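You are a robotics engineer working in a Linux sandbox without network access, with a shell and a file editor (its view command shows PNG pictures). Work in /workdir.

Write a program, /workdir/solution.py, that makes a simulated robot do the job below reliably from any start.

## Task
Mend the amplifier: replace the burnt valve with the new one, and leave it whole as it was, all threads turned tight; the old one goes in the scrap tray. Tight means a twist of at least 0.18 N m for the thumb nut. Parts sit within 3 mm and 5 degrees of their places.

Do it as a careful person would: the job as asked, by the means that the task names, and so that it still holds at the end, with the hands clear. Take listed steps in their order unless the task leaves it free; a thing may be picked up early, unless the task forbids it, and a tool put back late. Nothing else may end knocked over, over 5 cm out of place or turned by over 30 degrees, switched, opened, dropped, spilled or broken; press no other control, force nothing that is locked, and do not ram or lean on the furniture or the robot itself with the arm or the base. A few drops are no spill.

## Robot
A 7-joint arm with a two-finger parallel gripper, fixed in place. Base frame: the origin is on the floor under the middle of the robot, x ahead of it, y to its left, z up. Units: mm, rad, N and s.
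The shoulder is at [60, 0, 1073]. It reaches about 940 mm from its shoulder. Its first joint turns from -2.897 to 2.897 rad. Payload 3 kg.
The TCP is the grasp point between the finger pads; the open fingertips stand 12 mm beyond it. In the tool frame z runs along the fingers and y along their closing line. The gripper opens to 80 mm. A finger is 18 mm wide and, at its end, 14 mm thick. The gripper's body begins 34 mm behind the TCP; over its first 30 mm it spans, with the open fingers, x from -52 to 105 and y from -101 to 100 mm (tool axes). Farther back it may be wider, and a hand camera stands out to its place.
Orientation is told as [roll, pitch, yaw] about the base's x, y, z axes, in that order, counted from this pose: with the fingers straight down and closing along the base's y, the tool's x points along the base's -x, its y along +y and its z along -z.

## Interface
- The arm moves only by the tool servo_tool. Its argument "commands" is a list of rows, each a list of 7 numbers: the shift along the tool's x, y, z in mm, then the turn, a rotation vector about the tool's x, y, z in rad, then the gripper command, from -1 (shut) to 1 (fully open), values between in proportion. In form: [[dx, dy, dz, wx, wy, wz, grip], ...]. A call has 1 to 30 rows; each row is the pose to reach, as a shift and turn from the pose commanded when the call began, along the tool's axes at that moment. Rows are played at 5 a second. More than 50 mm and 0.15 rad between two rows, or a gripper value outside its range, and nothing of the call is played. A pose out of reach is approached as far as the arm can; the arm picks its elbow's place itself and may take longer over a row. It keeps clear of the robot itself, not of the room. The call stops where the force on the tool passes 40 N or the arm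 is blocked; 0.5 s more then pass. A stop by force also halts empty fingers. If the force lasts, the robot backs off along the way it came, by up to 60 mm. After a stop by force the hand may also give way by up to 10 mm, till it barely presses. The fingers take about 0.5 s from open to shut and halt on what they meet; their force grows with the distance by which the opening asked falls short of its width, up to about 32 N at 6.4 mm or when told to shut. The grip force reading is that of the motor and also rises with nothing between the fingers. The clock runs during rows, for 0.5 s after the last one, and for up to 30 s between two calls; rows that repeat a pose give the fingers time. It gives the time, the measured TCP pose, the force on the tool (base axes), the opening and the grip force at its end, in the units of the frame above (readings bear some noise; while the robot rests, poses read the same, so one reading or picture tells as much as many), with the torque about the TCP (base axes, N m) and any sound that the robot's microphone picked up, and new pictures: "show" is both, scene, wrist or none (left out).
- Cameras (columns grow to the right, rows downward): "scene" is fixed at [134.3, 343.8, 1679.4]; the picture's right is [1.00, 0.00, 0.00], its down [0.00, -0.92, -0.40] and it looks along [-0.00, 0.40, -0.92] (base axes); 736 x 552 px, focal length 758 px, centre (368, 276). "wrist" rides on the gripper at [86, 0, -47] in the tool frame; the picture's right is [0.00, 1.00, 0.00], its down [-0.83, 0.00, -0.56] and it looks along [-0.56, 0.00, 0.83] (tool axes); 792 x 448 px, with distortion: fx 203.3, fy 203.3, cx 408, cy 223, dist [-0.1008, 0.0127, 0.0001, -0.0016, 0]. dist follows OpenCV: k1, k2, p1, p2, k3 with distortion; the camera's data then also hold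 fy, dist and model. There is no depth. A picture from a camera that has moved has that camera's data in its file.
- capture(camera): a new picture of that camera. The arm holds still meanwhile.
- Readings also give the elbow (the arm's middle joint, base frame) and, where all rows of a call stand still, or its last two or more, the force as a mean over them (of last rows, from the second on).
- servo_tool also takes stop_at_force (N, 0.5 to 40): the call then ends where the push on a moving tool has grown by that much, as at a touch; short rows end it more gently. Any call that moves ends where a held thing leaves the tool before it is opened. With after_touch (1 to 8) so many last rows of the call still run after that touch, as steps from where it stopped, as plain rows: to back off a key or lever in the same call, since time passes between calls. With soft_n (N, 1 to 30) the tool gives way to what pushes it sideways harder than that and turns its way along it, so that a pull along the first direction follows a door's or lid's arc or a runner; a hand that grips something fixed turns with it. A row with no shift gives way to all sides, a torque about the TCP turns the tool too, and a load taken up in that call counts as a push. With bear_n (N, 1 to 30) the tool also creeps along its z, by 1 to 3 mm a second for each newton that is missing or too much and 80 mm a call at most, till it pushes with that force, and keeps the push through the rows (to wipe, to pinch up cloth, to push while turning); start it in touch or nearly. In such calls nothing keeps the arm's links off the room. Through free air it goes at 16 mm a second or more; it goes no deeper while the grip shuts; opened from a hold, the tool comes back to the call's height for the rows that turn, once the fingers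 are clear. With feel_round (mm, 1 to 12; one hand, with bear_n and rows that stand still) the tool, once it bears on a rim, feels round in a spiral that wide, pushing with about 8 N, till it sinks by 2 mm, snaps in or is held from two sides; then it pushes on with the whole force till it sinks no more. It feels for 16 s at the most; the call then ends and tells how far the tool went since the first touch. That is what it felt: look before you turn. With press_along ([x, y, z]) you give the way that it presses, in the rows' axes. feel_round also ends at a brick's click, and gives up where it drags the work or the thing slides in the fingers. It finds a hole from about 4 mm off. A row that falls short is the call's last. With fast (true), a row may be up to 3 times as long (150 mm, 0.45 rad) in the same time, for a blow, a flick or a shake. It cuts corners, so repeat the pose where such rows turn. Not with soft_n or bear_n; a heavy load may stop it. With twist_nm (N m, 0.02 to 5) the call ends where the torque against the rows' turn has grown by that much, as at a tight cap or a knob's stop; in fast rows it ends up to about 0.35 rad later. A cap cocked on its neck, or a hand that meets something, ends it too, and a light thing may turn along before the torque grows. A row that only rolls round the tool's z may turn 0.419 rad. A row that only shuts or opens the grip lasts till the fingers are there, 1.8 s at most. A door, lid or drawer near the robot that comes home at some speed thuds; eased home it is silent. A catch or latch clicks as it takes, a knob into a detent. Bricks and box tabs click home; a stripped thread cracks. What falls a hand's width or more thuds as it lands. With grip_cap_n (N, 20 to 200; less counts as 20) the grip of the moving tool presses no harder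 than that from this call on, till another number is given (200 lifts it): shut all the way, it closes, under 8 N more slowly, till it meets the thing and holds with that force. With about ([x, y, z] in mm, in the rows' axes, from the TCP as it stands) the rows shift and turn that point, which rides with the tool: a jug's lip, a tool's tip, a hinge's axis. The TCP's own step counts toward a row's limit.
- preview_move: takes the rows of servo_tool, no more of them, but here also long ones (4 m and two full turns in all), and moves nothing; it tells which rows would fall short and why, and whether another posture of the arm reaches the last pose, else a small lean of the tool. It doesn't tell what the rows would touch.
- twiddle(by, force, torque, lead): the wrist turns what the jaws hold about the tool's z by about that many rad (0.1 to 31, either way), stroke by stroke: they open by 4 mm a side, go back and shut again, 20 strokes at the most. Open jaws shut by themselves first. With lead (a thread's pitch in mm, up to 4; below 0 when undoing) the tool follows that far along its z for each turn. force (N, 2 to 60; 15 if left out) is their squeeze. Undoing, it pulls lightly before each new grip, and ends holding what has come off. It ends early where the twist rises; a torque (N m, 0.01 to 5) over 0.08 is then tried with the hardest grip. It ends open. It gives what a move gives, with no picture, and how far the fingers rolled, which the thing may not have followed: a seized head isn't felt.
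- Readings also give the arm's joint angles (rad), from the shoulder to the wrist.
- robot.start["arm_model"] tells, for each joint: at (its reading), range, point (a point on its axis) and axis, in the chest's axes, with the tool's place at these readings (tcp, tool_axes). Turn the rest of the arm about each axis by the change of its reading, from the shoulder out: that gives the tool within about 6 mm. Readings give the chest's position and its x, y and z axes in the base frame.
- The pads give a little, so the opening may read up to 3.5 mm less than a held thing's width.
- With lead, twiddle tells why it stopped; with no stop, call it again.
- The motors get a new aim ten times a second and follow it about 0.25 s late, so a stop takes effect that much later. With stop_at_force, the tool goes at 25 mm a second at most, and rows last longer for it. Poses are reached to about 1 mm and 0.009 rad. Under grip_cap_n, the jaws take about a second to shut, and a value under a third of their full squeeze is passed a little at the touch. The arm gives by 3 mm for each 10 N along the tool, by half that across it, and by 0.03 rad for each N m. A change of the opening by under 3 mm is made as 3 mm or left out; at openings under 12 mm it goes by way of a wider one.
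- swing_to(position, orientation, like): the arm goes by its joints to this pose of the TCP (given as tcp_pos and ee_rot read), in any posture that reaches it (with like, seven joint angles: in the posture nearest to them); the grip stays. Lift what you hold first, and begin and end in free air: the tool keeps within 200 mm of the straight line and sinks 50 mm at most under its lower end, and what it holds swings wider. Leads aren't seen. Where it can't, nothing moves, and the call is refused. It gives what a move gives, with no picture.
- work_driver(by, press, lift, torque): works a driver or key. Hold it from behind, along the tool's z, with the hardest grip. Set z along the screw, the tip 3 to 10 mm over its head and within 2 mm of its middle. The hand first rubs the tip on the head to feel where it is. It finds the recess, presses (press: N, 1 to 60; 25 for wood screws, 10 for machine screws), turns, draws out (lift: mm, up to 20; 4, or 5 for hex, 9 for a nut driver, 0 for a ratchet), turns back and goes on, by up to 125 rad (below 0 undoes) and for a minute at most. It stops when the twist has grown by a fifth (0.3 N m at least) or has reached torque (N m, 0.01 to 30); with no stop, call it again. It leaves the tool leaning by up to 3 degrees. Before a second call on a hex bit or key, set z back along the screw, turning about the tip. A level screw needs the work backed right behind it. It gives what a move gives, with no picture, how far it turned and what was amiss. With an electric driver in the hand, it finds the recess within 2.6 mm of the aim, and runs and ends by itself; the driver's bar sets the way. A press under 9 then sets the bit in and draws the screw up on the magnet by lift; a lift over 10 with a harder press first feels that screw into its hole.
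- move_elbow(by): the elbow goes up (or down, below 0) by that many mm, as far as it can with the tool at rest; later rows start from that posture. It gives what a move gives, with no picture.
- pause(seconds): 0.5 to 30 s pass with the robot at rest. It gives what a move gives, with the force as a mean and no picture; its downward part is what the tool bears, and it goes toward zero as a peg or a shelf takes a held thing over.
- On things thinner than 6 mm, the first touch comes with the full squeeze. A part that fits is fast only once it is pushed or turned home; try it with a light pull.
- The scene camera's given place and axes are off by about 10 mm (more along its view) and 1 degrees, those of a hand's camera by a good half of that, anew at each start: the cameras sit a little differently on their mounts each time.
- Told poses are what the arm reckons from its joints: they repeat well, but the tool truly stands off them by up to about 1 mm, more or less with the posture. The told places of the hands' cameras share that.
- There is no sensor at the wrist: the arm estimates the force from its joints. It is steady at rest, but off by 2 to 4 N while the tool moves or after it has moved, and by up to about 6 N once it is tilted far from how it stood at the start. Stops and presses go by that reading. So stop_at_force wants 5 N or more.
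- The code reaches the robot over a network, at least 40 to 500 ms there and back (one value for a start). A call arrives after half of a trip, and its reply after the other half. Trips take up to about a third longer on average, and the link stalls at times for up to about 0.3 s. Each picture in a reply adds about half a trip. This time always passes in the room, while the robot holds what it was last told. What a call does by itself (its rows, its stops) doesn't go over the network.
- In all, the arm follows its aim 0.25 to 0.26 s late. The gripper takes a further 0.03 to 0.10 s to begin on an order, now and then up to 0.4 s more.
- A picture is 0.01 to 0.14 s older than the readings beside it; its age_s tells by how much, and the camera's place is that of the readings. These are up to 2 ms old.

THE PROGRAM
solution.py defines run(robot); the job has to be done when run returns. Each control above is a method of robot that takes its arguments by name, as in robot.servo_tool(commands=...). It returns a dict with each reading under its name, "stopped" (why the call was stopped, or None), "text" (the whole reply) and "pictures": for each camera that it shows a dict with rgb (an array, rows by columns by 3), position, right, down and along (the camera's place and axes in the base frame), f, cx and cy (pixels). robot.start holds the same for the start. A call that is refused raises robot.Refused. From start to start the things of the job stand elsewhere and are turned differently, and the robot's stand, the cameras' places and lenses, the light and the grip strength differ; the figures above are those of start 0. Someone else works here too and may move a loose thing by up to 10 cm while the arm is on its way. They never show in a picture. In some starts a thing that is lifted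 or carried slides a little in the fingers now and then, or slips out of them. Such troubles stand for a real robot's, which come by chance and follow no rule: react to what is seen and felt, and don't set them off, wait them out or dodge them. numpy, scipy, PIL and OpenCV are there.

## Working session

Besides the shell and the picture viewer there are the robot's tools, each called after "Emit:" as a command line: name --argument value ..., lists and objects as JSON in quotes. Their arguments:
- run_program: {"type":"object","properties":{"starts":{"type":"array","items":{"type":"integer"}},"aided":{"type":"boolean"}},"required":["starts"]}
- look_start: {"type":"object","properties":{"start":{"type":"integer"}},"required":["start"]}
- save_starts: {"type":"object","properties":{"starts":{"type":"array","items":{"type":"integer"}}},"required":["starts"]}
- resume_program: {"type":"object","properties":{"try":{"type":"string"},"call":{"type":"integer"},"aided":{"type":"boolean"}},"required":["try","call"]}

Start 0 reads:
time: 0.0
tcp_pos: [276.3, 437.7, 1083.9]
ee_rot: [0.0, 0.0, 0.0]
force: [0.0, 0.0, 0.0]
moment: [0.0, 0.0, 0.0]
grip_width: 80.1
grasp_force: 0.0
joint angles: [1.108, -0.185, 0.003, 2.246, 0.0, 1.082, 1.112]
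elbow: [70.0, 21.0, 1399.0]
chest position: [-0.0, 0.0, 1073.0]
chest axes: [[1.0, -0.0004, 0.0], [0.0004, 1.0, 0.0], [0.0, 0.0, 1.0]]
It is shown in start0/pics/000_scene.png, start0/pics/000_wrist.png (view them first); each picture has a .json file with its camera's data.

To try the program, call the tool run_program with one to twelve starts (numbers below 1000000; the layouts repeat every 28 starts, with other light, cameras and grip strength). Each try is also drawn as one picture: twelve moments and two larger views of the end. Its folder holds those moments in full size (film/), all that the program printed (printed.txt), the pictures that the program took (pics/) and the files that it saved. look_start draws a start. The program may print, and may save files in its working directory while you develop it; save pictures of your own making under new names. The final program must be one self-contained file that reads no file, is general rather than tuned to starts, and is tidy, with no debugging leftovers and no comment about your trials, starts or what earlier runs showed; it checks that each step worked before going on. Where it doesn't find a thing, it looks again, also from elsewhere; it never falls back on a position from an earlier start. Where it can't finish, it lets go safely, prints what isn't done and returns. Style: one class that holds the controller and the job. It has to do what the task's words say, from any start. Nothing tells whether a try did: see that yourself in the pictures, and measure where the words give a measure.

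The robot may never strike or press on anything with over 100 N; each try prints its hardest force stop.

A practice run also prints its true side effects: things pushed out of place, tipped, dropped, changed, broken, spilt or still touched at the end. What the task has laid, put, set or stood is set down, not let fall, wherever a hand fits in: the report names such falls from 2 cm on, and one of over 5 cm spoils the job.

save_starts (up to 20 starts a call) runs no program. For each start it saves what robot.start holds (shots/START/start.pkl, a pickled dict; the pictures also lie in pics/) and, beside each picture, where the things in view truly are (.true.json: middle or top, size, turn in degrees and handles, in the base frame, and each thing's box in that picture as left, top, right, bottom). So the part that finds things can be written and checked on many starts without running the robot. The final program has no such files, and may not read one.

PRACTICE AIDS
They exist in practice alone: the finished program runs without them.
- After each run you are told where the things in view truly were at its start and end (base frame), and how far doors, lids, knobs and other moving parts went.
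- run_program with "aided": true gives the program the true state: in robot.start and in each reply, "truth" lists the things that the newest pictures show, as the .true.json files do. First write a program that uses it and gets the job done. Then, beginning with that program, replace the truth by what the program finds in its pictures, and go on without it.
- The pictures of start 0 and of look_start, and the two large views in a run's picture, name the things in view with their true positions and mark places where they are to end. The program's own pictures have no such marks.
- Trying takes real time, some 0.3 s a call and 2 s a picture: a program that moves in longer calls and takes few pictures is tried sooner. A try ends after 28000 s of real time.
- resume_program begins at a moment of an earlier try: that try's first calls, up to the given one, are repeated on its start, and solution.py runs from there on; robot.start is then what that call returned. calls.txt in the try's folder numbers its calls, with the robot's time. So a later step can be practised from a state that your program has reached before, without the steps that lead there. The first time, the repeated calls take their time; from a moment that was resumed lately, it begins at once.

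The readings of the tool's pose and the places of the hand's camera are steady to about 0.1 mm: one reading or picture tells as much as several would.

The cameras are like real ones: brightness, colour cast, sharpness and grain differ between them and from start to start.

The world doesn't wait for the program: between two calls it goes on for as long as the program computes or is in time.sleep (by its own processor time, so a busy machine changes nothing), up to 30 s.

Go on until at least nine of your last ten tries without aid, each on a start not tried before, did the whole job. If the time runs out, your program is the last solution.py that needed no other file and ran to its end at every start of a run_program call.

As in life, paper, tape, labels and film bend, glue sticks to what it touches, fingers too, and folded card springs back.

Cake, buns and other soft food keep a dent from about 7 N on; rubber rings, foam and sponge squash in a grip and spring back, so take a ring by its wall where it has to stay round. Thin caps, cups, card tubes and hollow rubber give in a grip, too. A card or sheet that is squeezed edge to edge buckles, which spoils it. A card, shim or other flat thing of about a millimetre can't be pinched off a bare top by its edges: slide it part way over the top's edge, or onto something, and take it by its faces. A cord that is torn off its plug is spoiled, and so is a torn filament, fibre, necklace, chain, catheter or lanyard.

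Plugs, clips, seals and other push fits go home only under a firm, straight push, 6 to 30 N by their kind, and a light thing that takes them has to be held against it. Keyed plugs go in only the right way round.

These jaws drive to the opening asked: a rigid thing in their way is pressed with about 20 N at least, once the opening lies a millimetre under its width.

```bash
cd /workdir; ls -laR . | head -50; cat start0/pics/*.json; nproc; free -g; python3 -c "import cv2, scipy, numpy; print(cv2.__version__, scipy.__version__, numpy.__version__)"
```

```text
.:
total 16
drwxr-xr-x  4 agent agent 4096 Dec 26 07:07 .
drwxr-xr-x 22 root  root  4096 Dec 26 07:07 ..
drwxr-xr-x  2 agent agent 4096 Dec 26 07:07 pics
drwxr-xr-x  3 agent agent 4096 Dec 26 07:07 start0

./pics:
total 8
drwxr-xr-x 2 agent agent 4096 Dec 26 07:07 .
drwxr-xr-x 4 agent agent 4096 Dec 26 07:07 ..

./start0:
total 12
drwxr-xr-x 3 agent agent 4096 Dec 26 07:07 .
drwxr-xr-x 4 agent agent 4096 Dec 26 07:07 ..
drwxr-xr-x 2 agent agent 4096 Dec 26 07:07 pics

./start0/pics:
total 1048
drwxr-xr-x 2 agent agent   4096 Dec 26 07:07 .
drwxr-xr-x 3 agent agent   4096 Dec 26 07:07 ..
-rw-r--r-- 1 agent agent    190 Jan  1  1970 000_scene.json
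-rw-r--r-- 1 agent agent 548945 Jan  1  1970 000_scene.png
-rw-r--r-- 1 agent agent    273 Jan  1  1970 000_wrist.json
-rw-r--r-- 1 agent agent 502138 Jan  1  1970 000_wrist.png
{"position": [134.3, 343.8, 1679.4], "right": [1.0, 0.0045, 0.0], "down": [0.0041, -0.9152, -0.403], "along": [-0.0018, 0.403, -0.9152], "f": 758.3, "cx": 368.0, "cy": 276.0, "age_s": 0.048}{"position": [190.4, 438.8, 1130.6], "right": [0.001, 1.0, -0.0008], "down": [0.8272, -0.0005, 0.5619], "along": [0.5619, -0.0012, -0.8272], "f": 203.3, "cx": 408.0, "cy": 223.0, "fy": 203.3, "dist": [-0.1008, 0.0127, 0.0001, -0.0016, 0], "model": "radial", "age_s": 0.024}2
               total        used        free      shared  buff/cache   available
Mem:               3           0           3           0           0           3
Swap:              0           0           0
4.12.0 1.16.1 2.3.5
```

View /workdir/start0/pics/000_scene.png

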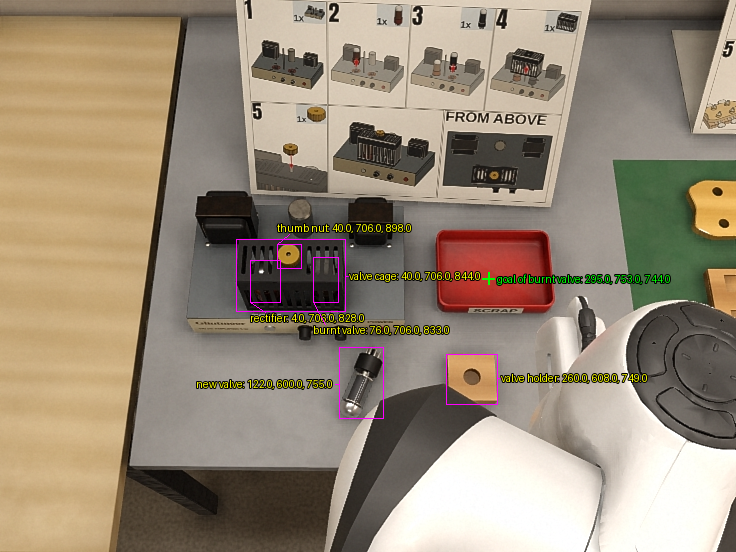

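View /workdir/start0/pics/000_wrist.png

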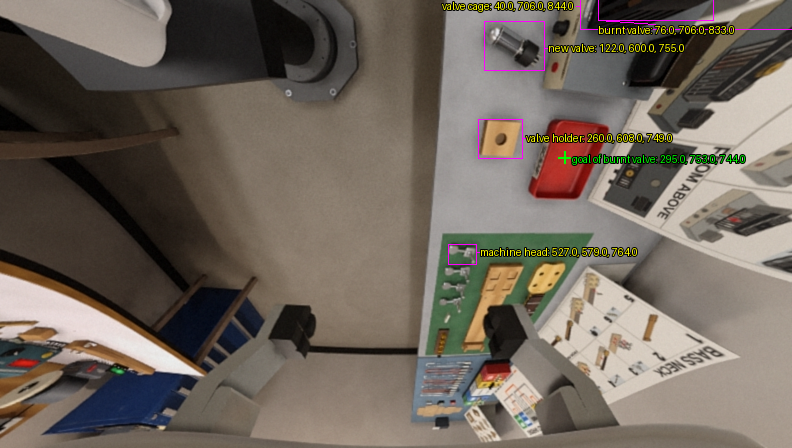

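Emit:
save_starts --starts '[0,1,2,3,4,5,6,7,8,9,10,11,12,13]'

```text
shots/0: start.pkl, pics/000_scene.true.json, pics/000_wrist.true.json
shots/1: start.pkl, pics/000_scene.true.json, pics/000_wrist.true.json
shots/2: start.pkl, pics/000_scene.true.json, pics/000_wrist.true.json
shots/3: start.pkl, pics/000_scene.true.json, pics/000_wrist.true.json
shots/4: start.pkl, pics/000_scene.true.json, pics/000_wrist.true.json
shots/5: start.pkl, pics/000_scene.true.json, pics/000_wrist.true.json
shots/6: start.pkl, pics/000_scene.true.json, pics/000_wrist.true.json
shots/7: start.pkl, pics/000_scene.true.json, pics/000_wrist.true.json
shots/8: start.pkl, pics/000_scene.true.json, pics/000_wrist.true.json
shots/9: start.pkl, pics/000_scene.true.json, pics/000_wrist.true.json
shots/10: start.pkl, pics/000_scene.true.json, pics/000_wrist.true.json
shots/11: start.pkl, pics/000_scene.true.json, pics/000_wrist.true.json
shots/12: start.pkl, pics/000_scene.true.json, pics/000_wrist.true.json
shots/13: start.pkl, pics/000_scene.true.json, pics/000_wrist.true.json
```

```bash
cd /workdir; ls -R shots | head -30; cat shots/0/pics/*.true.json
```

```text
shots:
0
1
10
11
12
13
2
3
4
5
6
7
8
9

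shots/0:
pics
start.pkl

shots/0/pics:
000_scene.json
000_scene.png
000_scene.true.json
000_wrist.json
000_wrist.png
000_wrist.true.json

shots/1:
pics
{"time_s": 0.0, "things": [{"name": "valve cage", "centre": [40.0, 706.0, 844.0], "size": [120.0, 54.0, 92.0], "yaw": 0.0, "tilt": 0, "foot_top_z": [798.0, 890.0], "box": [236, 239, 345, 311]}, {"name": "rectifier", "centre": [4.0, 706.0, 828.0], "size": [32.0, 32.0, 81.0], "yaw": 0.0, "tilt": 0, "foot_top_z": [787.0, 868.0], "box": [250, 260, 280, 302]}, {"name": "new valve", "centre": [122.0, 600.0, 755.0], "size": [32.0, 32.0, 91.0], "yaw": -27.0, "tilt": 92, "foot_top_z": [733.0, 778.0], "box": [339, 347, 383, 418]}, {"name": "thumb nut", "centre": [40.0, 706.0, 898.0], "size": [25.0, 25.0, 16.0], "yaw": 0.0, "tilt": 0, "foot_top_z": [890.0, 906.0], "box": [277, 244, 301, 268]}, {"name": "burnt valve", "centre": [76.0, 706.0, 833.0], "size": [32.0, 32.0, 91.0], "yaw": 0.0, "tilt": 0, "foot_top_z": [787.0, 878.0], "box": [313, 257, 338, 302]}, {"name": "scrap", "top": [295.0, 753.0, 744.0], "size": [144.0, 104.0], "yaw": 0.0}, {"name": "valve holder", "centre": [260.0, 608.0, 749.0], "size": [60.0, 60.0, 18.0], "yaw": 0.0, "tilt": 0, "foot_top_z": [740.0, 758.0], "box": [446, 354, 497, 404]}, {"name": "machine head", "centre": [527.0, 579.0, 764.0], "size": [30.0, 66.0, 48.0], "yaw": -8.0, "tilt": 0, "foot_top_z": [740.0, 788.0]}]}{"time_s": 0.0, "things": [{"name": "valve cage", "centre": [40.0, 706.0, 844.0], "size": [120.0, 54.0, 92.0], "yaw": 0.0, "tilt": 0, "foot_top_z": [798.0, 890.0], "box": [580, -67, 794, 29]}, {"name": "rectifier", "centre": [4.0, 706.0, 828.0], "size": [32.0, 32.0, 81.0], "yaw": 0.0, "tilt": 0, "foot_top_z": [787.0, 868.0]}, {"name": "new valve", "centre": [122.0, 600.0, 755.0], "size": [32.0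, 32.0, 91.0], "yaw": -27.0, "tilt": 92, "foot_top_z": [733.0, 778.0], "box": [484, 21, 544, 70]}, {"name": "thumb nut", "centre": [40.0, 706.0, 898.0], "size": [25.0, 25.0, 16.0], "yaw": 0.0, "tilt": 0, "foot_top_z": [890.0, 906.0]}, {"name": "burnt valve", "centre": [76.0, 706.0, 833.0], "size": [32.0, 32.0, 91.0], "yaw": 0.0, "tilt": 0, "foot_top_z": [787.0, 878.0], "box": [598, -37, 713, 20]}, {"name": "scrap", "top": [295.0, 753.0, 744.0], "size": [144.0, 104.0], "yaw": 0.0}, {"name": "valve holder", "centre": [260.0, 608.0, 749.0], "size": [60.0, 60.0, 18.0], "yaw": 0.0, "tilt": 0, "foot_top_z": [740.0, 758.0], "box": [478, 119, 522, 158]}, {"name": "machine head", "centre": [527.0, 579.0, 764.0], "size": [30.0, 66.0, 48.0], "yaw": -8.0, "tilt": 0, "foot_top_z": [740.0, 788.0], "box": [448, 244, 476, 264]}]}
```

Emit:
save_starts --starts '[14,15,16,17,18,19,20,21,22,23,24,25,26,27]'

```text
shots/14: start.pkl, pics/000_scene.true.json, pics/000_wrist.true.json
shots/15: start.pkl, pics/000_scene.true.json, pics/000_wrist.true.json
shots/16: start.pkl, pics/000_scene.true.json, pics/000_wrist.true.json
shots/17: start.pkl, pics/000_scene.true.json, pics/000_wrist.true.json
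shots/18: start.pkl, pics/000_scene.true.json, pics/000_wrist.true.json
shots/19: start.pkl, pics/000_scene.true.json, pics/000_wrist.true.json
shots/20: start.pkl, pics/000_scene.true.json, pics/000_wrist.true.json
shots/21: start.pkl, pics/000_scene.true.json, pics/000_wrist.true.json
shots/22: start.pkl, pics/000_scene.true.json, pics/000_wrist.true.json
shots/23: start.pkl, pics/000_scene.true.json, pics/000_wrist.true.json
shots/24: start.pkl, pics/000_scene.true.json, pics/000_wrist.true.json
shots/25: start.pkl, pics/000_scene.true.json, pics/000_wrist.true.json
shots/26: start.pkl, pics/000_scene.true.json, pics/000_wrist.true.json
shots/27: start.pkl, pics/000_scene.true.json, pics/000_wrist.true.json
```

```bash
cd /workdir; python3 -c "
import pickle,json,numpy as np
s=pickle.load(open('shots/0/start.pkl','rb'))
for k,v in s.items():
    if k=='pictures':
        for c,p in v.items(): print(c,{a:(b if a!='rgb' else b.shape) for a,b in p.items()})
    else: print(k,v)
for i in range(28):
    s=pickle.load(open(f'shots/{i}/start.pkl','rb'))
    t=json.load(open(f'shots/{i}/pics/000_scene.true.json'))['things']
    print(i,s['tcp_pos'],s['ee_rot'],s['pictures']['scene']['position'],s['pictures']['scene']['along'])
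    for o in t: print('    ',o['name'],o.get('centre',o.get('top')),o['size'],o['yaw'],o.get('tilt'))
"
```

```text
stopped None
text time: 0.0
tcp_pos: [276.3, 437.7, 1083.9]
ee_rot: [0.0, 0.0, 0.0]
force: [0.0, 0.0, 0.0]
moment: [0.0, 0.0, 0.0]
grip_width: 80.1
grasp_force: 0.0
joint angles: [1.108, -0.185, 0.003, 2.246, 0.0, 1.082, 1.112]
elbow: [70.0, 21.0, 1399.0]
chest position: [-0.0, 0.0, 1073.0]
chest axes: [[1.0, -0.0004, 0.0], [0.0004, 1.0, 0.0], [0.0, 0.0, 1.0]]
time 0.0
tcp_pos [276.3, 437.7, 1083.9]
ee_rot [0.0, 0.0, 0.0]
force [0.0, 0.0, 0.0]
moment [0.0, 0.0, 0.0]
grip_width 80.1
grasp_force 0.0
joint angles [1.108, -0.185, 0.003, 2.246, 0.0, 1.082, 1.112]
elbow [70.0, 21.0, 1399.0]
chest position [-0.0, 0.0, 1073.0]
chest axes [[1.0, -0.0004, 0.0], [0.0004, 1.0, 0.0], [0.0, 0.0, 1.0]]
scene {'position': array([ 134.3,  343.8, 1679.4]), 'right': array([1.    , 0.0045, 0.    ]), 'down': array([ 0.0041, -0.9152, -0.403 ]), 'along': array([-0.0018,  0.403 , -0.9152]), 'f': 758.3, 'cx': 368.0, 'cy': 276.0, 'age_s': 0.048, 'rgb': (552, 736, 3)}
wrist {'position': array([ 190.4,  438.8, 1130.6]), 'right': array([ 1.e-03,  1.e+00, -8.e-04]), 'down': array([ 8.272e-01, -5.000e-04,  5.619e-01]), 'along': array([ 0.5619, -0.0012, -0.8272]), 'f': 203.3, 'cx': 408.0, 'cy': 223.0, 'fy': 203.3, 'dist': array([-1.008e-01,  1.270e-02,  1.000e-04, -1.600e-03,  0.000e+00]), 'model': 'radial', 'age_s': 0.024, 'rgb': (448, 792, 3)}
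arm_model {'at': [1.10863, -0.18553, 0.00349, 2.24624, 0.00052, 1.08141, 1.11212], 'range': [[-2.86234, 2.86234], [-1.72788, 1.72788], [-2.86234, 2.86234], [0.10472, 3.03687], [-2.86234, 2.86234], [-0.57596, 3.12414], [-3.64774, 2.07694]], 'point': [[60.0, 0.0, 0.0], [60.0, 0.0, 0.0], [34.0, -52.2, 310.6], [69.9, 20.5, 325.8], [237.2, 359.1, 217.9], [237.2, 359.1, 217.9], [276.2, 437.9, 110.8]], 'axis': [[0.0, 0.0, 1.0], [-0.8951, 0.4458, 0.0], [-0.0822, -0.1651, 0.9828], [-0.8966, 0.4428, -0.0006], [0.391, 0.791, -0.4706], [-0.8965, 0.443, -0.0002], [-0.0001, -0.0006, -1.0]], 'slides': [False, False, False, False, False, False, False], 'tcp': [276.2, 437.9, 10.8], 'tool_axes': [[-1.0, 0.0002, 0.0001], [0.0002, 1.0, -0.0006], [-0.0001, -0.0006, -1.0]]}
0 [276.3, 437.7, 1083.9] [0.0, 0.0, 0.0] [ 134.3  343.8 1679.4] [-0.0018  0.403  -0.9152]
     valve cage [40.0, 706.0, 844.0] [120.0, 54.0, 92.0] 0.0 0
     rectifier [4.0, 706.0, 828.0] [32.0, 32.0, 81.0] 0.0 0
     new valve [122.0, 600.0, 755.0] [32.0, 32.0, 91.0] -27.0 92
     thumb nut [40.0, 706.0, 898.0] [25.0, 25.0, 16.0] 0.0 0
     burnt valve [76.0, 706.0, 833.0] [32.0, 32.0, 91.0] 0.0 0
     scrap [295.0, 753.0, 744.0] [144.0, 104.0] 0.0 None
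     valve holder [260.0, 608.0, 749.0] [60.0, 60.0, 18.0] 0.0 0
     machine head [527.0, 579.0, 764.0] [30.0, 66.0, 48.0] -8.0 0
1 [162.1, 419.2, 1144.8] [0.0, 0.0, 0.0] [-250.7  695.7 1535.2] [ 0.6161 -0.2511 -0.7466]
     valve cage [174.0, 612.0, 844.0] [120.0, 54.0, 92.0] -45.0 0
     rectifier [148.0, 638.0, 828.0] [32.0, 32.0, 81.0] -45.0 0
     new valve [309.0, 369.0, 755.0] [32.0, 32.0, 91.0] 44.0 92
     thumb nut [174.0, 612.0, 898.0] [25.0, 25.0, 16.0] -45.0 0
     burnt valve [199.0, 587.0, 833.0] [32.0, 32.0, 91.0] -45.0 0
     scrap [387.0, 465.0, 744.0] [144.0, 104.0] -45.0 None
     valve holder [257.0, 359.0, 749.0] [60.0, 60.0, 18.0] -64.0 0
     amplifier chassis [198.0, 637.0, 821.0] [270.0, 175.0, 163.0] -45.0 0
2 [342.4, 300.4, 1156.5] [0.0, -0.002, 0.0] [ 141.2  224.8 2090.8] [ 0.0258  0.3424 -0.9392]
     valve cage [90.0, 656.0, 844.0] [120.0, 54.0, 92.0] 0.0 0
     rectifier [54.0, 656.0, 828.0] [32.0, 32.0, 81.0] 0.0 0
     new valve [172.0, 548.0, 755.0] [32.0, 32.0, 91.0] 173.0 92
     thumb nut [90.0, 656.0, 898.0] [25.0, 25.0, 16.0] 0.0 0
     burnt valve [126.0, 656.0, 833.0] [32.0, 32.0, 91.0] 0.0 0
     scrap [345.0, 703.0, 744.0] [144.0, 104.0] 0.0 None
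3 [26.0, 428.0, 1105.0] [0.0, 0.0, 0.0] [  84.6  396.2 1718.6] [ 0.3079  0.1554 -0.9386]
     valve cage [245.0, 612.0, 844.0] [120.0, 54.0, 92.0] -45.0 0
     rectifier [219.0, 638.0, 828.0] [32.0, 32.0, 81.0] -45.0 0
     new valve [344.0, 302.0, 755.0] [32.0, 32.0, 91.0] 165.0 92
     thumb nut [245.0, 612.0, 898.0] [25.0, 25.0, 16.0] -45.0 0
     burnt valve [270.0, 587.0, 833.0] [32.0, 32.0, 91.0] -45.0 0
     scrap [458.0, 465.0, 744.0] [144.0, 104.0] -45.0 None
4 [508.0, 0.1, 1176.5] [0.0, 0.0, 0.0] [ 321.2  269.3 1705.2] [ 0.2272 -0.2359 -0.9449]
     valve cage [556.0, 210.0, 844.0] [120.0, 54.0, 92.0] -90.0 0
     rectifier [556.0, 246.0, 828.0] [32.0, 32.0, 81.0] -90.0 0
     new valve [402.0, -89.0, 755.0] [32.0, 32.0, 91.0] 173.0 92
     thumb nut [556.0, 210.0, 898.0] [25.0, 25.0, 16.0] -90.0 0
     burnt valve [556.0, 174.0, 833.0] [32.0, 32.0, 91.0] -90.0 0
     scrap [603.0, -45.0, 744.0] [144.0, 104.0] -90.0 None
     valve holder [458.0, -10.0, 749.0] [60.0, 60.0, 18.0] -90.0 0
     scrap tray [603.0, -45.0, 755.0] [150.0, 110.0, 30.0] -90.0 0
5 [453.7, 72.8, 1118.2] [0.002, 0.002, -0.002] [ 114.7  333.  2058.9] [ 0.2895  0.0248 -0.9569]
     valve cage [456.0, 510.0, 844.0] [120.0, 54.0, 92.0] -90.0 0
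     rectifier [456.0, 546.0, 828.0] [32.0, 32.0, 81.0] -90.0 0
     new valve [339.0, 413.0, 755.0] [32.0, 32.0, 91.0] 161.0 92
     thumb nut [456.0, 510.0, 898.0] [25.0, 25.0, 16.0] -90.0 0
     burnt valve [456.0, 474.0, 833.0] [32.0, 32.0, 91.0] -90.0 0
     scrap [503.0, 255.0, 744.0] [144.0, 104.0] -90.0 None
     machine head [329.0, 23.0, 764.0] [30.0, 66.0, 48.0] -98.0 0
     machine head [329.0, -50.0, 764.0] [30.0, 66.0, 48.0] -85.0 0
     scrap tray [503.0, 255.0, 755.0] [150.0, 110.0, 30.0] -90.0 0
     machine head [329.0, -115.0, 764.0] [30.0, 66.0, 48.0] -94.0 0
     valve holder [358.0, 290.0, 749.0] [60.0, 60.0, 18.0] -90.0 0
6 [318.8, 460.1, 1089.0] [0.0, 0.0, 0.0] [ 325.8   79.2 1700.6] [ 0.1582  0.2633 -0.9517]
     valve cage [386.0, 400.0, 844.0] [120.0, 54.0, 92.0] -45.0 0
     rectifier [361.0, 426.0, 828.0] [32.0, 32.0, 81.0] -45.0 0
     new valve [528.0, 107.0, 755.0] [32.0, 32.0, 91.0] 158.0 92
     thumb nut [386.0, 400.0, 898.0] [25.0, 25.0, 16.0] -45.0 0
     burnt valve [412.0, 375.0, 833.0] [32.0, 32.0, 91.0] -45.0 0
     scrap [600.0, 253.0, 744.0] [144.0, 104.0] -45.0 None
     amplifier chassis [410.0, 425.0, 821.0] [270.0, 175.0, 163.0] -45.0 0
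     leaflet [669.0, 528.0, 873.0] [420.0, 193.0, 265.0] -33.0 0
7 [195.6, 464.1, 1189.6] [0.0, 0.0, -0.002] [  -9.6  510.5 1713.1] [ 0.2067  0.0774 -0.9753]
     valve cage [139.0, 648.0, 844.0] [120.0, 54.0, 92.0] -45.0 0
     rectifier [113.0, 673.0, 828.0] [32.0, 32.0, 81.0] -45.0 0
     new valve [167.0, 365.0, 755.0] [32.0, 32.0, 91.0] 179.0 92
     thumb nut [139.0, 648.0, 898.0] [25.0, 25.0, 16.0] -45.0 0
     burnt valve [164.0, 622.0, 833.0] [32.0, 32.0, 91.0] -45.0 0
     scrap [352.0, 501.0, 744.0] [144.0, 104.0] -45.0 None
     valve holder [225.0, 423.0, 749.0] [60.0, 60.0, 18.0] -45.0 0
8 [362.9, 415.5, 1151.6] [0.0, 0.0, 0.0] [  39.2  301.6 1692.5] [ 0.1195  0.3094 -0.9434]
     valve cage [90.0, 556.0, 844.0] [120.0, 54.0, 92.0] 0.0 0
     rectifier [54.0, 556.0, 828.0] [32.0, 32.0, 81.0] 0.0 0
     new valve [125.0, 419.0, 755.0] [32.0, 32.0, 91.0] -110.0 92
     thumb nut [90.0, 556.0, 898.0] [25.0, 25.0, 16.0] 0.0 0
     burnt valve [126.0, 556.0, 833.0] [32.0, 32.0, 91.0] 0.0 0
     scrap [345.0, 603.0, 744.0] [144.0, 104.0] 0.0 None
     valve holder [310.0, 458.0, 749.0] [60.0, 60.0, 18.0] 0.0 0
     scrap tray [345.0, 603.0, 755.0] [150.0, 110.0, 30.0] 0.0 0
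9 [503.0, 53.8, 1145.6] [0.002, 0.0, -0.002] [ 305.4  -22.  1712. ] [ 0.1545 -0.2066 -0.9662]
     valve cage [542.0, -103.0, 844.0] [120.0, 54.0, 92.0] -135.0 0
     rectifier [567.0, -78.0, 828.0] [32.0, 32.0, 81.0] -135.0 0
     new valve [338.0, -167.0, 755.0] [32.0, 32.0, 91.0] 155.0 92
     thumb nut [542.0, -103.0, 898.0] [25.0, 25.0, 16.0] -135.0 0
     burnt valve [516.0, -129.0, 833.0] [32.0, 32.0, 91.0] -135.0 0
     scrap [395.0, -317.0, 744.0] [144.0, 104.0] -135.0 None
     amplifier chassis [566.0, -128.0, 821.0] [270.0, 175.0, 163.0] -135.0 0
10 [141.9, 529.6, 1161.2] [0.002, 0.0, 0.0] [ 192.5   92.  2045.2] [ 0.0586  0.3858 -0.9207]
     valve cage [245.0, 612.0, 844.0] [120.0, 54.0, 92.0] -45.0 0
     rectifier [219.0, 638.0, 828.0] [32.0, 32.0, 81.0] -45.0 0
     new valve [284.0, 337.0, 755.0] [32.0, 32.0, 91.0] -127.0 92
     thumb nut [245.0, 612.0, 898.0] [25.0, 25.0, 16.0] -45.0 0
     burnt valve [270.0, 587.0, 833.0] [32.0, 32.0, 91.0] -45.0 0
     scrap [458.0, 465.0, 744.0] [144.0, 104.0] -45.0 None
     amplifier chassis [269.0, 637.0, 821.0] [270.0, 175.0, 163.0] -45.0 0
11 [448.5, 293.1, 1103.2] [-0.002, 0.002, -0.002] [ 128.9  424.4 1743.1] [ 0.1414  0.1992 -0.9697]
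     valve cage [174.0, 683.0, 844.0] [120.0, 54.0, 92.0] -45.0 0
     rectifier [148.0, 709.0, 828.0] [32.0, 32.0, 81.0] -45.0 0
     new valve [153.0, 517.0, 755.0] [32.0, 32.0, 91.0] -73.0 92
     thumb nut [174.0, 683.0, 898.0] [25.0, 25.0, 16.0] -45.0 0
     burnt valve [199.0, 658.0, 833.0] [32.0, 32.0, 91.0] -45.0 0
     scrap [387.0, 536.0, 744.0] [144.0, 104.0] -45.0 None
     machine head [429.0, 249.0, 764.0] [30.0, 66.0, 48.0] -53.0 0
     machine head [480.0, 197.0, 764.0] [30.0, 66.0, 48.0] -40.0 0
     machine head [526.0, 152.0, 764.0] [30.0, 66.0, 48.0] -49.0 0
     machine head [577.0, 100.0, 764.0] [30.0, 66.0, 48.0] -36.0 0
     valve holder [260.0, 458.0, 749.0] [60.0, 60.0, 18.0] -45.0 0
     scrap tray [387.0, 536.0, 755.0] [150.0, 110.0, 30.0] -45.0 0
12 [352.2, -333.2, 1152.6] [0.0, 0.0, 0.0] [ 461.5  -34.7 1738.6] [ 0.0076 -0.2243 -0.9745]
     valve cage [506.0, -209.0, 844.0] [120.0, 54.0, 92.0] -135.0 0
     rectifier [532.0, -184.0, 828.0] [32.0, 32.0, 81.0] -135.0 0
     new valve [453.0, -134.0, 755.0] [32.0, 32.0, 91.0] -28.0 92
     thumb nut [506.0, -209.0, 898.0] [25.0, 25.0, 16.0] -135.0 0
     burnt valve [481.0, -235.0, 833.0] [32.0, 32.0, 91.0] -135.0 0
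     scrap [359.0, -423.0, 744.0] [144.0, 104.0] -135.0 None
     valve holder [281.0, -296.0, 749.0] [60.0, 60.0, 18.0] -135.0 0
     scrap tray [359.0, -423.0, 755.0] [150.0, 110.0, 30.0] -135.0 0
     amplifier chassis [531.0, -234.0, 821.0] [270.0, 175.0, 163.0] -135.0 0
13 [195.0, 454.3, 1188.1] [0.0, 0.0, 0.0] [ -91.5  711.9 1697.3] [ 0.3189 -0.0981 -0.9427]
     valve cage [103.0, 683.0, 844.0] [120.0, 54.0, 92.0] -45.0 0
     rectifier [78.0, 709.0, 828.0] [32.0, 32.0, 81.0] -45.0 0
     new valve [181.0, 455.0, 755.0] [32.0, 32.0, 91.0] 149.0 92
     thumb nut [103.0, 683.0, 898.0] [25.0, 25.0, 16.0] -45.0 0
     burnt valve [129.0, 658.0, 833.0] [32.0, 32.0, 91.0] -45.0 0
     scrap [317.0, 536.0, 744.0] [144.0, 104.0] -45.0 None
     valve holder [227.0, 424.0, 749.0] [60.0, 60.0, 18.0] -32.0 0
14 [437.3, 225.9, 1131.9] [0.0, 0.0, 0.002] [ 445.6  863.3 1461.6] [ 0.2082 -0.74   -0.6395]
     valve cage [606.0, 360.0, 844.0] [120.0, 54.0, 92.0] -90.0 0
     rectifier [606.0, 396.0, 828.0] [32.0, 32.0, 81.0] -90.0 0
     new valve [444.0, 266.0, 755.0] [32.0, 32.0, 91.0] 114.0 92
     thumb nut [606.0, 360.0, 898.0] [25.0, 25.0, 16.0] -90.0 0
     burnt valve [606.0, 324.0, 833.0] [32.0, 32.0, 91.0] -90.0 0
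     scrap [653.0, 105.0, 744.0] [144.0, 104.0] -90.0 None
     valve holder [508.0, 140.0, 749.0] [60.0, 60.0, 18.0] -90.0 0
     amplifier chassis [640.0, 360.0, 821.0] [270.0, 175.0, 163.0] -90.0 0
15 [8.3, 484.7, 1112.5] [0.0, 0.0, 0.0] [  82.4  265.5 1715.7] [ 0.1344  0.2632 -0.9553]
     valve cage [139.0, 577.0, 844.0] [120.0, 54.0, 92.0] -45.0 0
     rectifier [113.0, 602.0, 828.0] [32.0, 32.0, 81.0] -45.0 0
     new valve [34.0, 539.0, 755.0] [32.0, 32.0, 91.0] -118.0 92
     thumb nut [139.0, 577.0, 898.0] [25.0, 25.0, 16.0] -45.0 0
     burnt valve [164.0, 552.0, 833.0] [32.0, 32.0, 91.0] -45.0 0
     scrap [352.0, 430.0, 744.0] [144.0, 104.0] -45.0 None
     amplifier chassis [163.0, 601.0, 821.0] [270.0, 175.0, 163.0] -45.0 0
     valve holder [225.0, 352.0, 749.0] [60.0, 60.0, 18.0] -45.0 0
16 [-193.2, 362.2, 1157.7] [0.002, -0.002, -0.002] [ 629.4  367.1 1640.1] [-0.5603  0.2967 -0.7733]
     valve cage [90.0, 656.0, 844.0] [120.0, 54.0, 92.0] 0.0 0
     rectifier [54.0, 656.0, 828.0] [32.0, 32.0, 81.0] 0.0 0
     new valve [149.0, 535.0, 755.0] [32.0, 32.0, 91.0] -15.0 92
     thumb nut [90.0, 656.0, 898.0] [25.0, 25.0, 16.0] 0.0 0
     burnt valve [126.0, 656.0, 833.0] [32.0, 32.0, 91.0] 0.0 0
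     scrap [345.0, 703.0, 744.0] [144.0, 104.0] 0.0 None
17 [306.3, -375.6, 1115.7] [0.0, 0.002, 0.004] [ 203.9 -353.3 1782.6] [ 0.0389 -0.2324 -0.9718]
     valve cage [310.0, -556.0, 844.0] [120.0, 54.0, 92.0] 180.0 0
     rectifier [346.0, -556.0, 828.0] [32.0, 32.0, 81.0] -180.0 0
     new valve [89.0, -559.0, 755.0] [32.0, 32.0, 91.0] 133.0 92
     thumb nut [310.0, -556.0, 898.0] [25.0, 25.0, 16.0] -180.0 0
     burnt valve [274.0, -556.0, 833.0] [32.0, 32.0, 91.0] -180.0 0
     scrap [232.0, -432.0, 744.0] [144.0, 104.0] -2.0 None
     scrap tray [232.0, -432.0, 755.0] [150.0, 110.0, 30.0] -2.0 0
     amplifier chassis [310.0, -591.0, 821.0] [270.0, 175.0, 163.0] -180.0 0
     valve holder [90.0, -458.0, 749.0] [60.0, 60.0, 18.0] 180.0 0
18 [243.3, 343.7, 1191.8] [0.002, 0.0, 0.0] [ 282.8  226.5 1767.6] [ 0.3074 -0.0547 -0.95  ]
     valve cage [606.0, 260.0, 844.0] [120.0, 54.0, 92.0] -90.0 0
     rectifier [606.0, 296.0, 828.0] [32.0, 32.0, 81.0] -90.0 0
     new valve [420.0, 11.0, 755.0] [32.0, 32.0, 91.0] 65.0 92
     thumb nut [606.0, 260.0, 898.0] [25.0, 25.0, 16.0] -90.0 0
     burnt valve [606.0, 224.0, 833.0] [32.0, 32.0, 91.0] -90.0 0
     scrap [653.0, 5.0, 744.0] [144.0, 104.0] -90.0 None
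19 [425.6, 293.3, 1112.0] [0.0, 0.0, -0.002] [-250.9  528.2 1605.9] [ 0.5912  0.0375 -0.8057]
     valve cage [139.0, 648.0, 844.0] [120.0, 54.0, 92.0] -45.0 0
     rectifier [113.0, 673.0, 828.0] [32.0, 32.0, 81.0] -45.0 0
     new valve [302.0, 329.0, 755.0] [32.0, 32.0, 91.0] 164.0 92
     thumb nut [139.0, 648.0, 898.0] [25.0, 25.0, 16.0] -45.0 0
     burnt valve [164.0, 622.0, 833.0] [32.0, 32.0, 91.0] -45.0 0
     scrap [352.0, 501.0, 744.0] [144.0, 104.0] -45.0 None
     machine head [393.0, 214.0, 764.0] [30.0, 66.0, 48.0] -53.0 0
     machine head [445.0, 162.0, 764.0] [30.0, 66.0, 48.0] -40.0 0
     valve holder [269.0, 372.0, 749.0] [60.0, 60.0, 18.0] -19.0 0
     machine head [490.0, 116.0, 764.0] [30.0, 66.0, 48.0] -49.0 0
     scrap tray [352.0, 501.0, 755.0] [150.0, 110.0, 30.0] -45.0 0
     machine head [542.0, 65.0, 764.0] [30.0, 66.0, 48.0] -36.0 0
20 [397.2, 312.2, 1125.4] [0.002, 0.0, 0.0] [ 266.   413.4 1717.7] [ 0.1945  0.1291 -0.9724]
     valve cage [386.0, 612.0, 844.0] [120.0, 54.0, 92.0] -45.0 0
     rectifier [361.0, 638.0, 828.0] [32.0, 32.0, 81.0] -45.0 0
     new valve [422.0, 350.0, 755.0] [32.0, 32.0, 91.0] 141.0 92
     thumb nut [386.0, 612.0, 898.0] [25.0, 25.0, 16.0] -45.0 0
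     burnt valve [412.0, 587.0, 833.0] [32.0, 32.0, 91.0] -45.0 0
     scrap [600.0, 465.0, 744.0] [144.0, 104.0] -45.0 None
     valve holder [498.0, 298.0, 749.0] [60.0, 60.0, 18.0] -77.0 0
21 [166.3, 487.1, 1123.2] [0.0, 0.0, 0.0] [ 404.6  304.5 1713.4] [-0.0054  0.3077 -0.9515]
     valve cage [315.0, 683.0, 844.0] [120.0, 54.0, 92.0] -45.0 0
     rectifier [290.0, 709.0, 828.0] [32.0, 32.0, 81.0] -45.0 0
     new valve [418.0, 333.0, 755.0] [32.0, 32.0, 91.0] -128.0 92
     thumb nut [315.0, 683.0, 898.0] [25.0, 25.0, 16.0] -45.0 0
     burnt valve [341.0, 658.0, 833.0] [32.0, 32.0, 91.0] -45.0 0
     scrap [529.0, 536.0, 744.0] [144.0, 104.0] -45.0 None
22 [373.9, -15.8, 1147.9] [0.002, 0.0, 0.0] [ 347.3  345.3 1695.7] [ 0.1659 -0.2147 -0.9625]
     valve cage [506.0, 260.0, 844.0] [120.0, 54.0, 92.0] -90.0 0
     rectifier [506.0, 296.0, 828.0] [32.0, 32.0, 81.0] -90.0 0
     new valve [356.0, 12.0, 755.0] [32.0, 32.0, 91.0] 113.0 92
     thumb nut [506.0, 260.0, 898.0] [25.0, 25.0, 16.0] -90.0 0
     burnt valve [506.0, 224.0, 833.0] [32.0, 32.0, 91.0] -90.0 0
     scrap [553.0, 5.0, 744.0] [144.0, 104.0] -90.0 None
     valve holder [421.0, -30.0, 749.0] [60.0, 60.0, 18.0] -118.0 0
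     scrap tray [553.0, 5.0, 755.0] [150.0, 110.0, 30.0] -90.0 0
23 [504.1, -68.9, 1168.3] [0.0, 0.0, 0.0] [ 326.8   91.4 1756. ] [ 0.2437  0.2654 -0.9328]
     valve cage [556.0, 410.0, 844.0] [120.0, 54.0, 92.0] -90.0 0
     rectifier [556.0, 446.0, 828.0] [32.0, 32.0, 81.0] -90.0 0
     new valve [580.0, 108.0, 755.0] [32.0, 32.0, 91.0] 158.0 92
     thumb nut [556.0, 410.0, 898.0] [25.0, 25.0, 16.0] -90.0 0
     burnt valve [556.0, 374.0, 833.0] [32.0, 32.0, 91.0] -90.0 0
     scrap [675.0, 90.0, 744.0] [144.0, 104.0] -95.0 None
     machine head [429.0, -77.0, 764.0] [30.0, 66.0, 48.0] -98.0 0
     machine head [429.0, -150.0, 764.0] [30.0, 66.0, 48.0] -85.0 0
     machine head [429.0, -215.0, 764.0] [30.0, 66.0, 48.0] -94.0 0
24 [59.9, 503.1, 1122.3] [0.0, 0.0, 0.002] [  39.   445.3 1719.5] [ 0.4374 -0.0805 -0.8956]
     valve cage [456.0, 510.0, 844.0] [120.0, 54.0, 92.0] -90.0 0
     rectifier [456.0, 546.0, 828.0] [32.0, 32.0, 81.0] -90.0 0
     new valve [288.0, 380.0, 755.0] [32.0, 32.0, 91.0] 177.0 92
     thumb nut [456.0, 510.0, 898.0] [25.0, 25.0, 16.0] -90.0 0
     burnt valve [456.0, 474.0, 833.0] [32.0, 32.0, 91.0] -90.0 0
     scrap [503.0, 255.0, 744.0] [144.0, 104.0] -90.0 None
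25 [-172.6, 510.1, 1178.8] [0.0, 0.0, 0.0] [ -67.7  462.9 1781.7] [ 0.3384  0.1168 -0.9337]
     valve cage [174.0, 683.0, 844.0] [120.0, 54.0, 92.0] -45.0 0
     rectifier [148.0, 709.0, 828.0] [32.0, 32.0, 81.0] -45.0 0
     new valve [147.0, 436.0, 755.0] [32.0, 32.0, 91.0] -161.0 92
     thumb nut [174.0, 683.0, 898.0] [25.0, 25.0, 16.0] -45.0 0
     burnt valve [199.0, 658.0, 833.0] [32.0, 32.0, 91.0] -45.0 0
     scrap [387.0, 536.0, 744.0] [144.0, 104.0] -45.0 None
26 [224.5, -358.7, 1187.0] [0.0, 0.0, 0.0] [ 570.9   92.  2052.9] [ 0.0091 -0.3012 -0.9535]
     valve cage [648.0, -209.0, 844.0] [120.0, 54.0, 92.0] -135.0 0
     rectifier [673.0, -184.0, 828.0] [32.0, 32.0, 81.0] -135.0 0
     new valve [355.0, -361.0, 755.0] [32.0, 32.0, 91.0] 68.0 92
     thumb nut [648.0, -209.0, 898.0] [25.0, 25.0, 16.0] -135.0 0
     burnt valve [622.0, -235.0, 833.0] [32.0, 32.0, 91.0] -135.0 0
     scrap [501.0, -423.0, 744.0] [144.0, 104.0] -135.0 None
27 [329.3, 286.0, 1131.0] [0.0, 0.0, 0.0] [  37.5  498.9 1719.1] [ 0.2415  0.0147 -0.9703]
     valve cage [174.0, 683.0, 844.0] [120.0, 54.0, 92.0] -45.0 0
     rectifier [148.0, 709.0, 828.0] [32.0, 32.0, 81.0] -45.0 0
     new valve [118.0, 547.0, 755.0] [32.0, 32.0, 91.0] -64.0 92
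     thumb nut [174.0, 683.0, 898.0] [25.0, 25.0, 16.0] -45.0 0
     burnt valve [199.0, 658.0, 833.0] [32.0, 32.0, 91.0] -45.0 0
     scrap [387.0, 536.0, 744.0] [144.0, 104.0] -45.0 None
     machine head [429.0, 249.0, 764.0] [30.0, 66.0, 48.0] -53.0 0
     machine head [480.0, 197.0, 764.0] [30.0, 66.0, 48.0] -40.0 0
     valve holder [260.0, 458.0, 749.0] [60.0, 60.0, 18.0] -45.0 0
```

```bash
cd /workdir; mkdir -p v; python3 -c "
import cv2,numpy as np
for k in range(0,28,6):
    ims=[cv2.imread(f'shots/{i}/pics/000_scene.png') for i in range(k,min(k+6,28))]
    for j,im in enumerate(ims): cv2.putText(im,str(k+j),(10,30),0,1,(0,0,255),2)
    while len(ims)<6: ims.append(ims[0]*0)
    m=np.vstack([np.hstack(ims[:3]),np.hstack(ims[3:])])
    cv2.imwrite(f'v/m{k}.jpg',m)
im=cv2.imread('shots/0/pics/000_scene.png')
cv2.imwrite('v/a.png',cv2.resize(im[0:215,230:600],None,fx=4,fy=4,interpolation=cv2.INTER_CUBIC))
cv2.imwrite('v/b.png',cv2.resize(im[180:430,170:570],None,fx=4,fy=4,interpolation=cv2.INTER_CUBIC))
"
```

```text
(no output)
```

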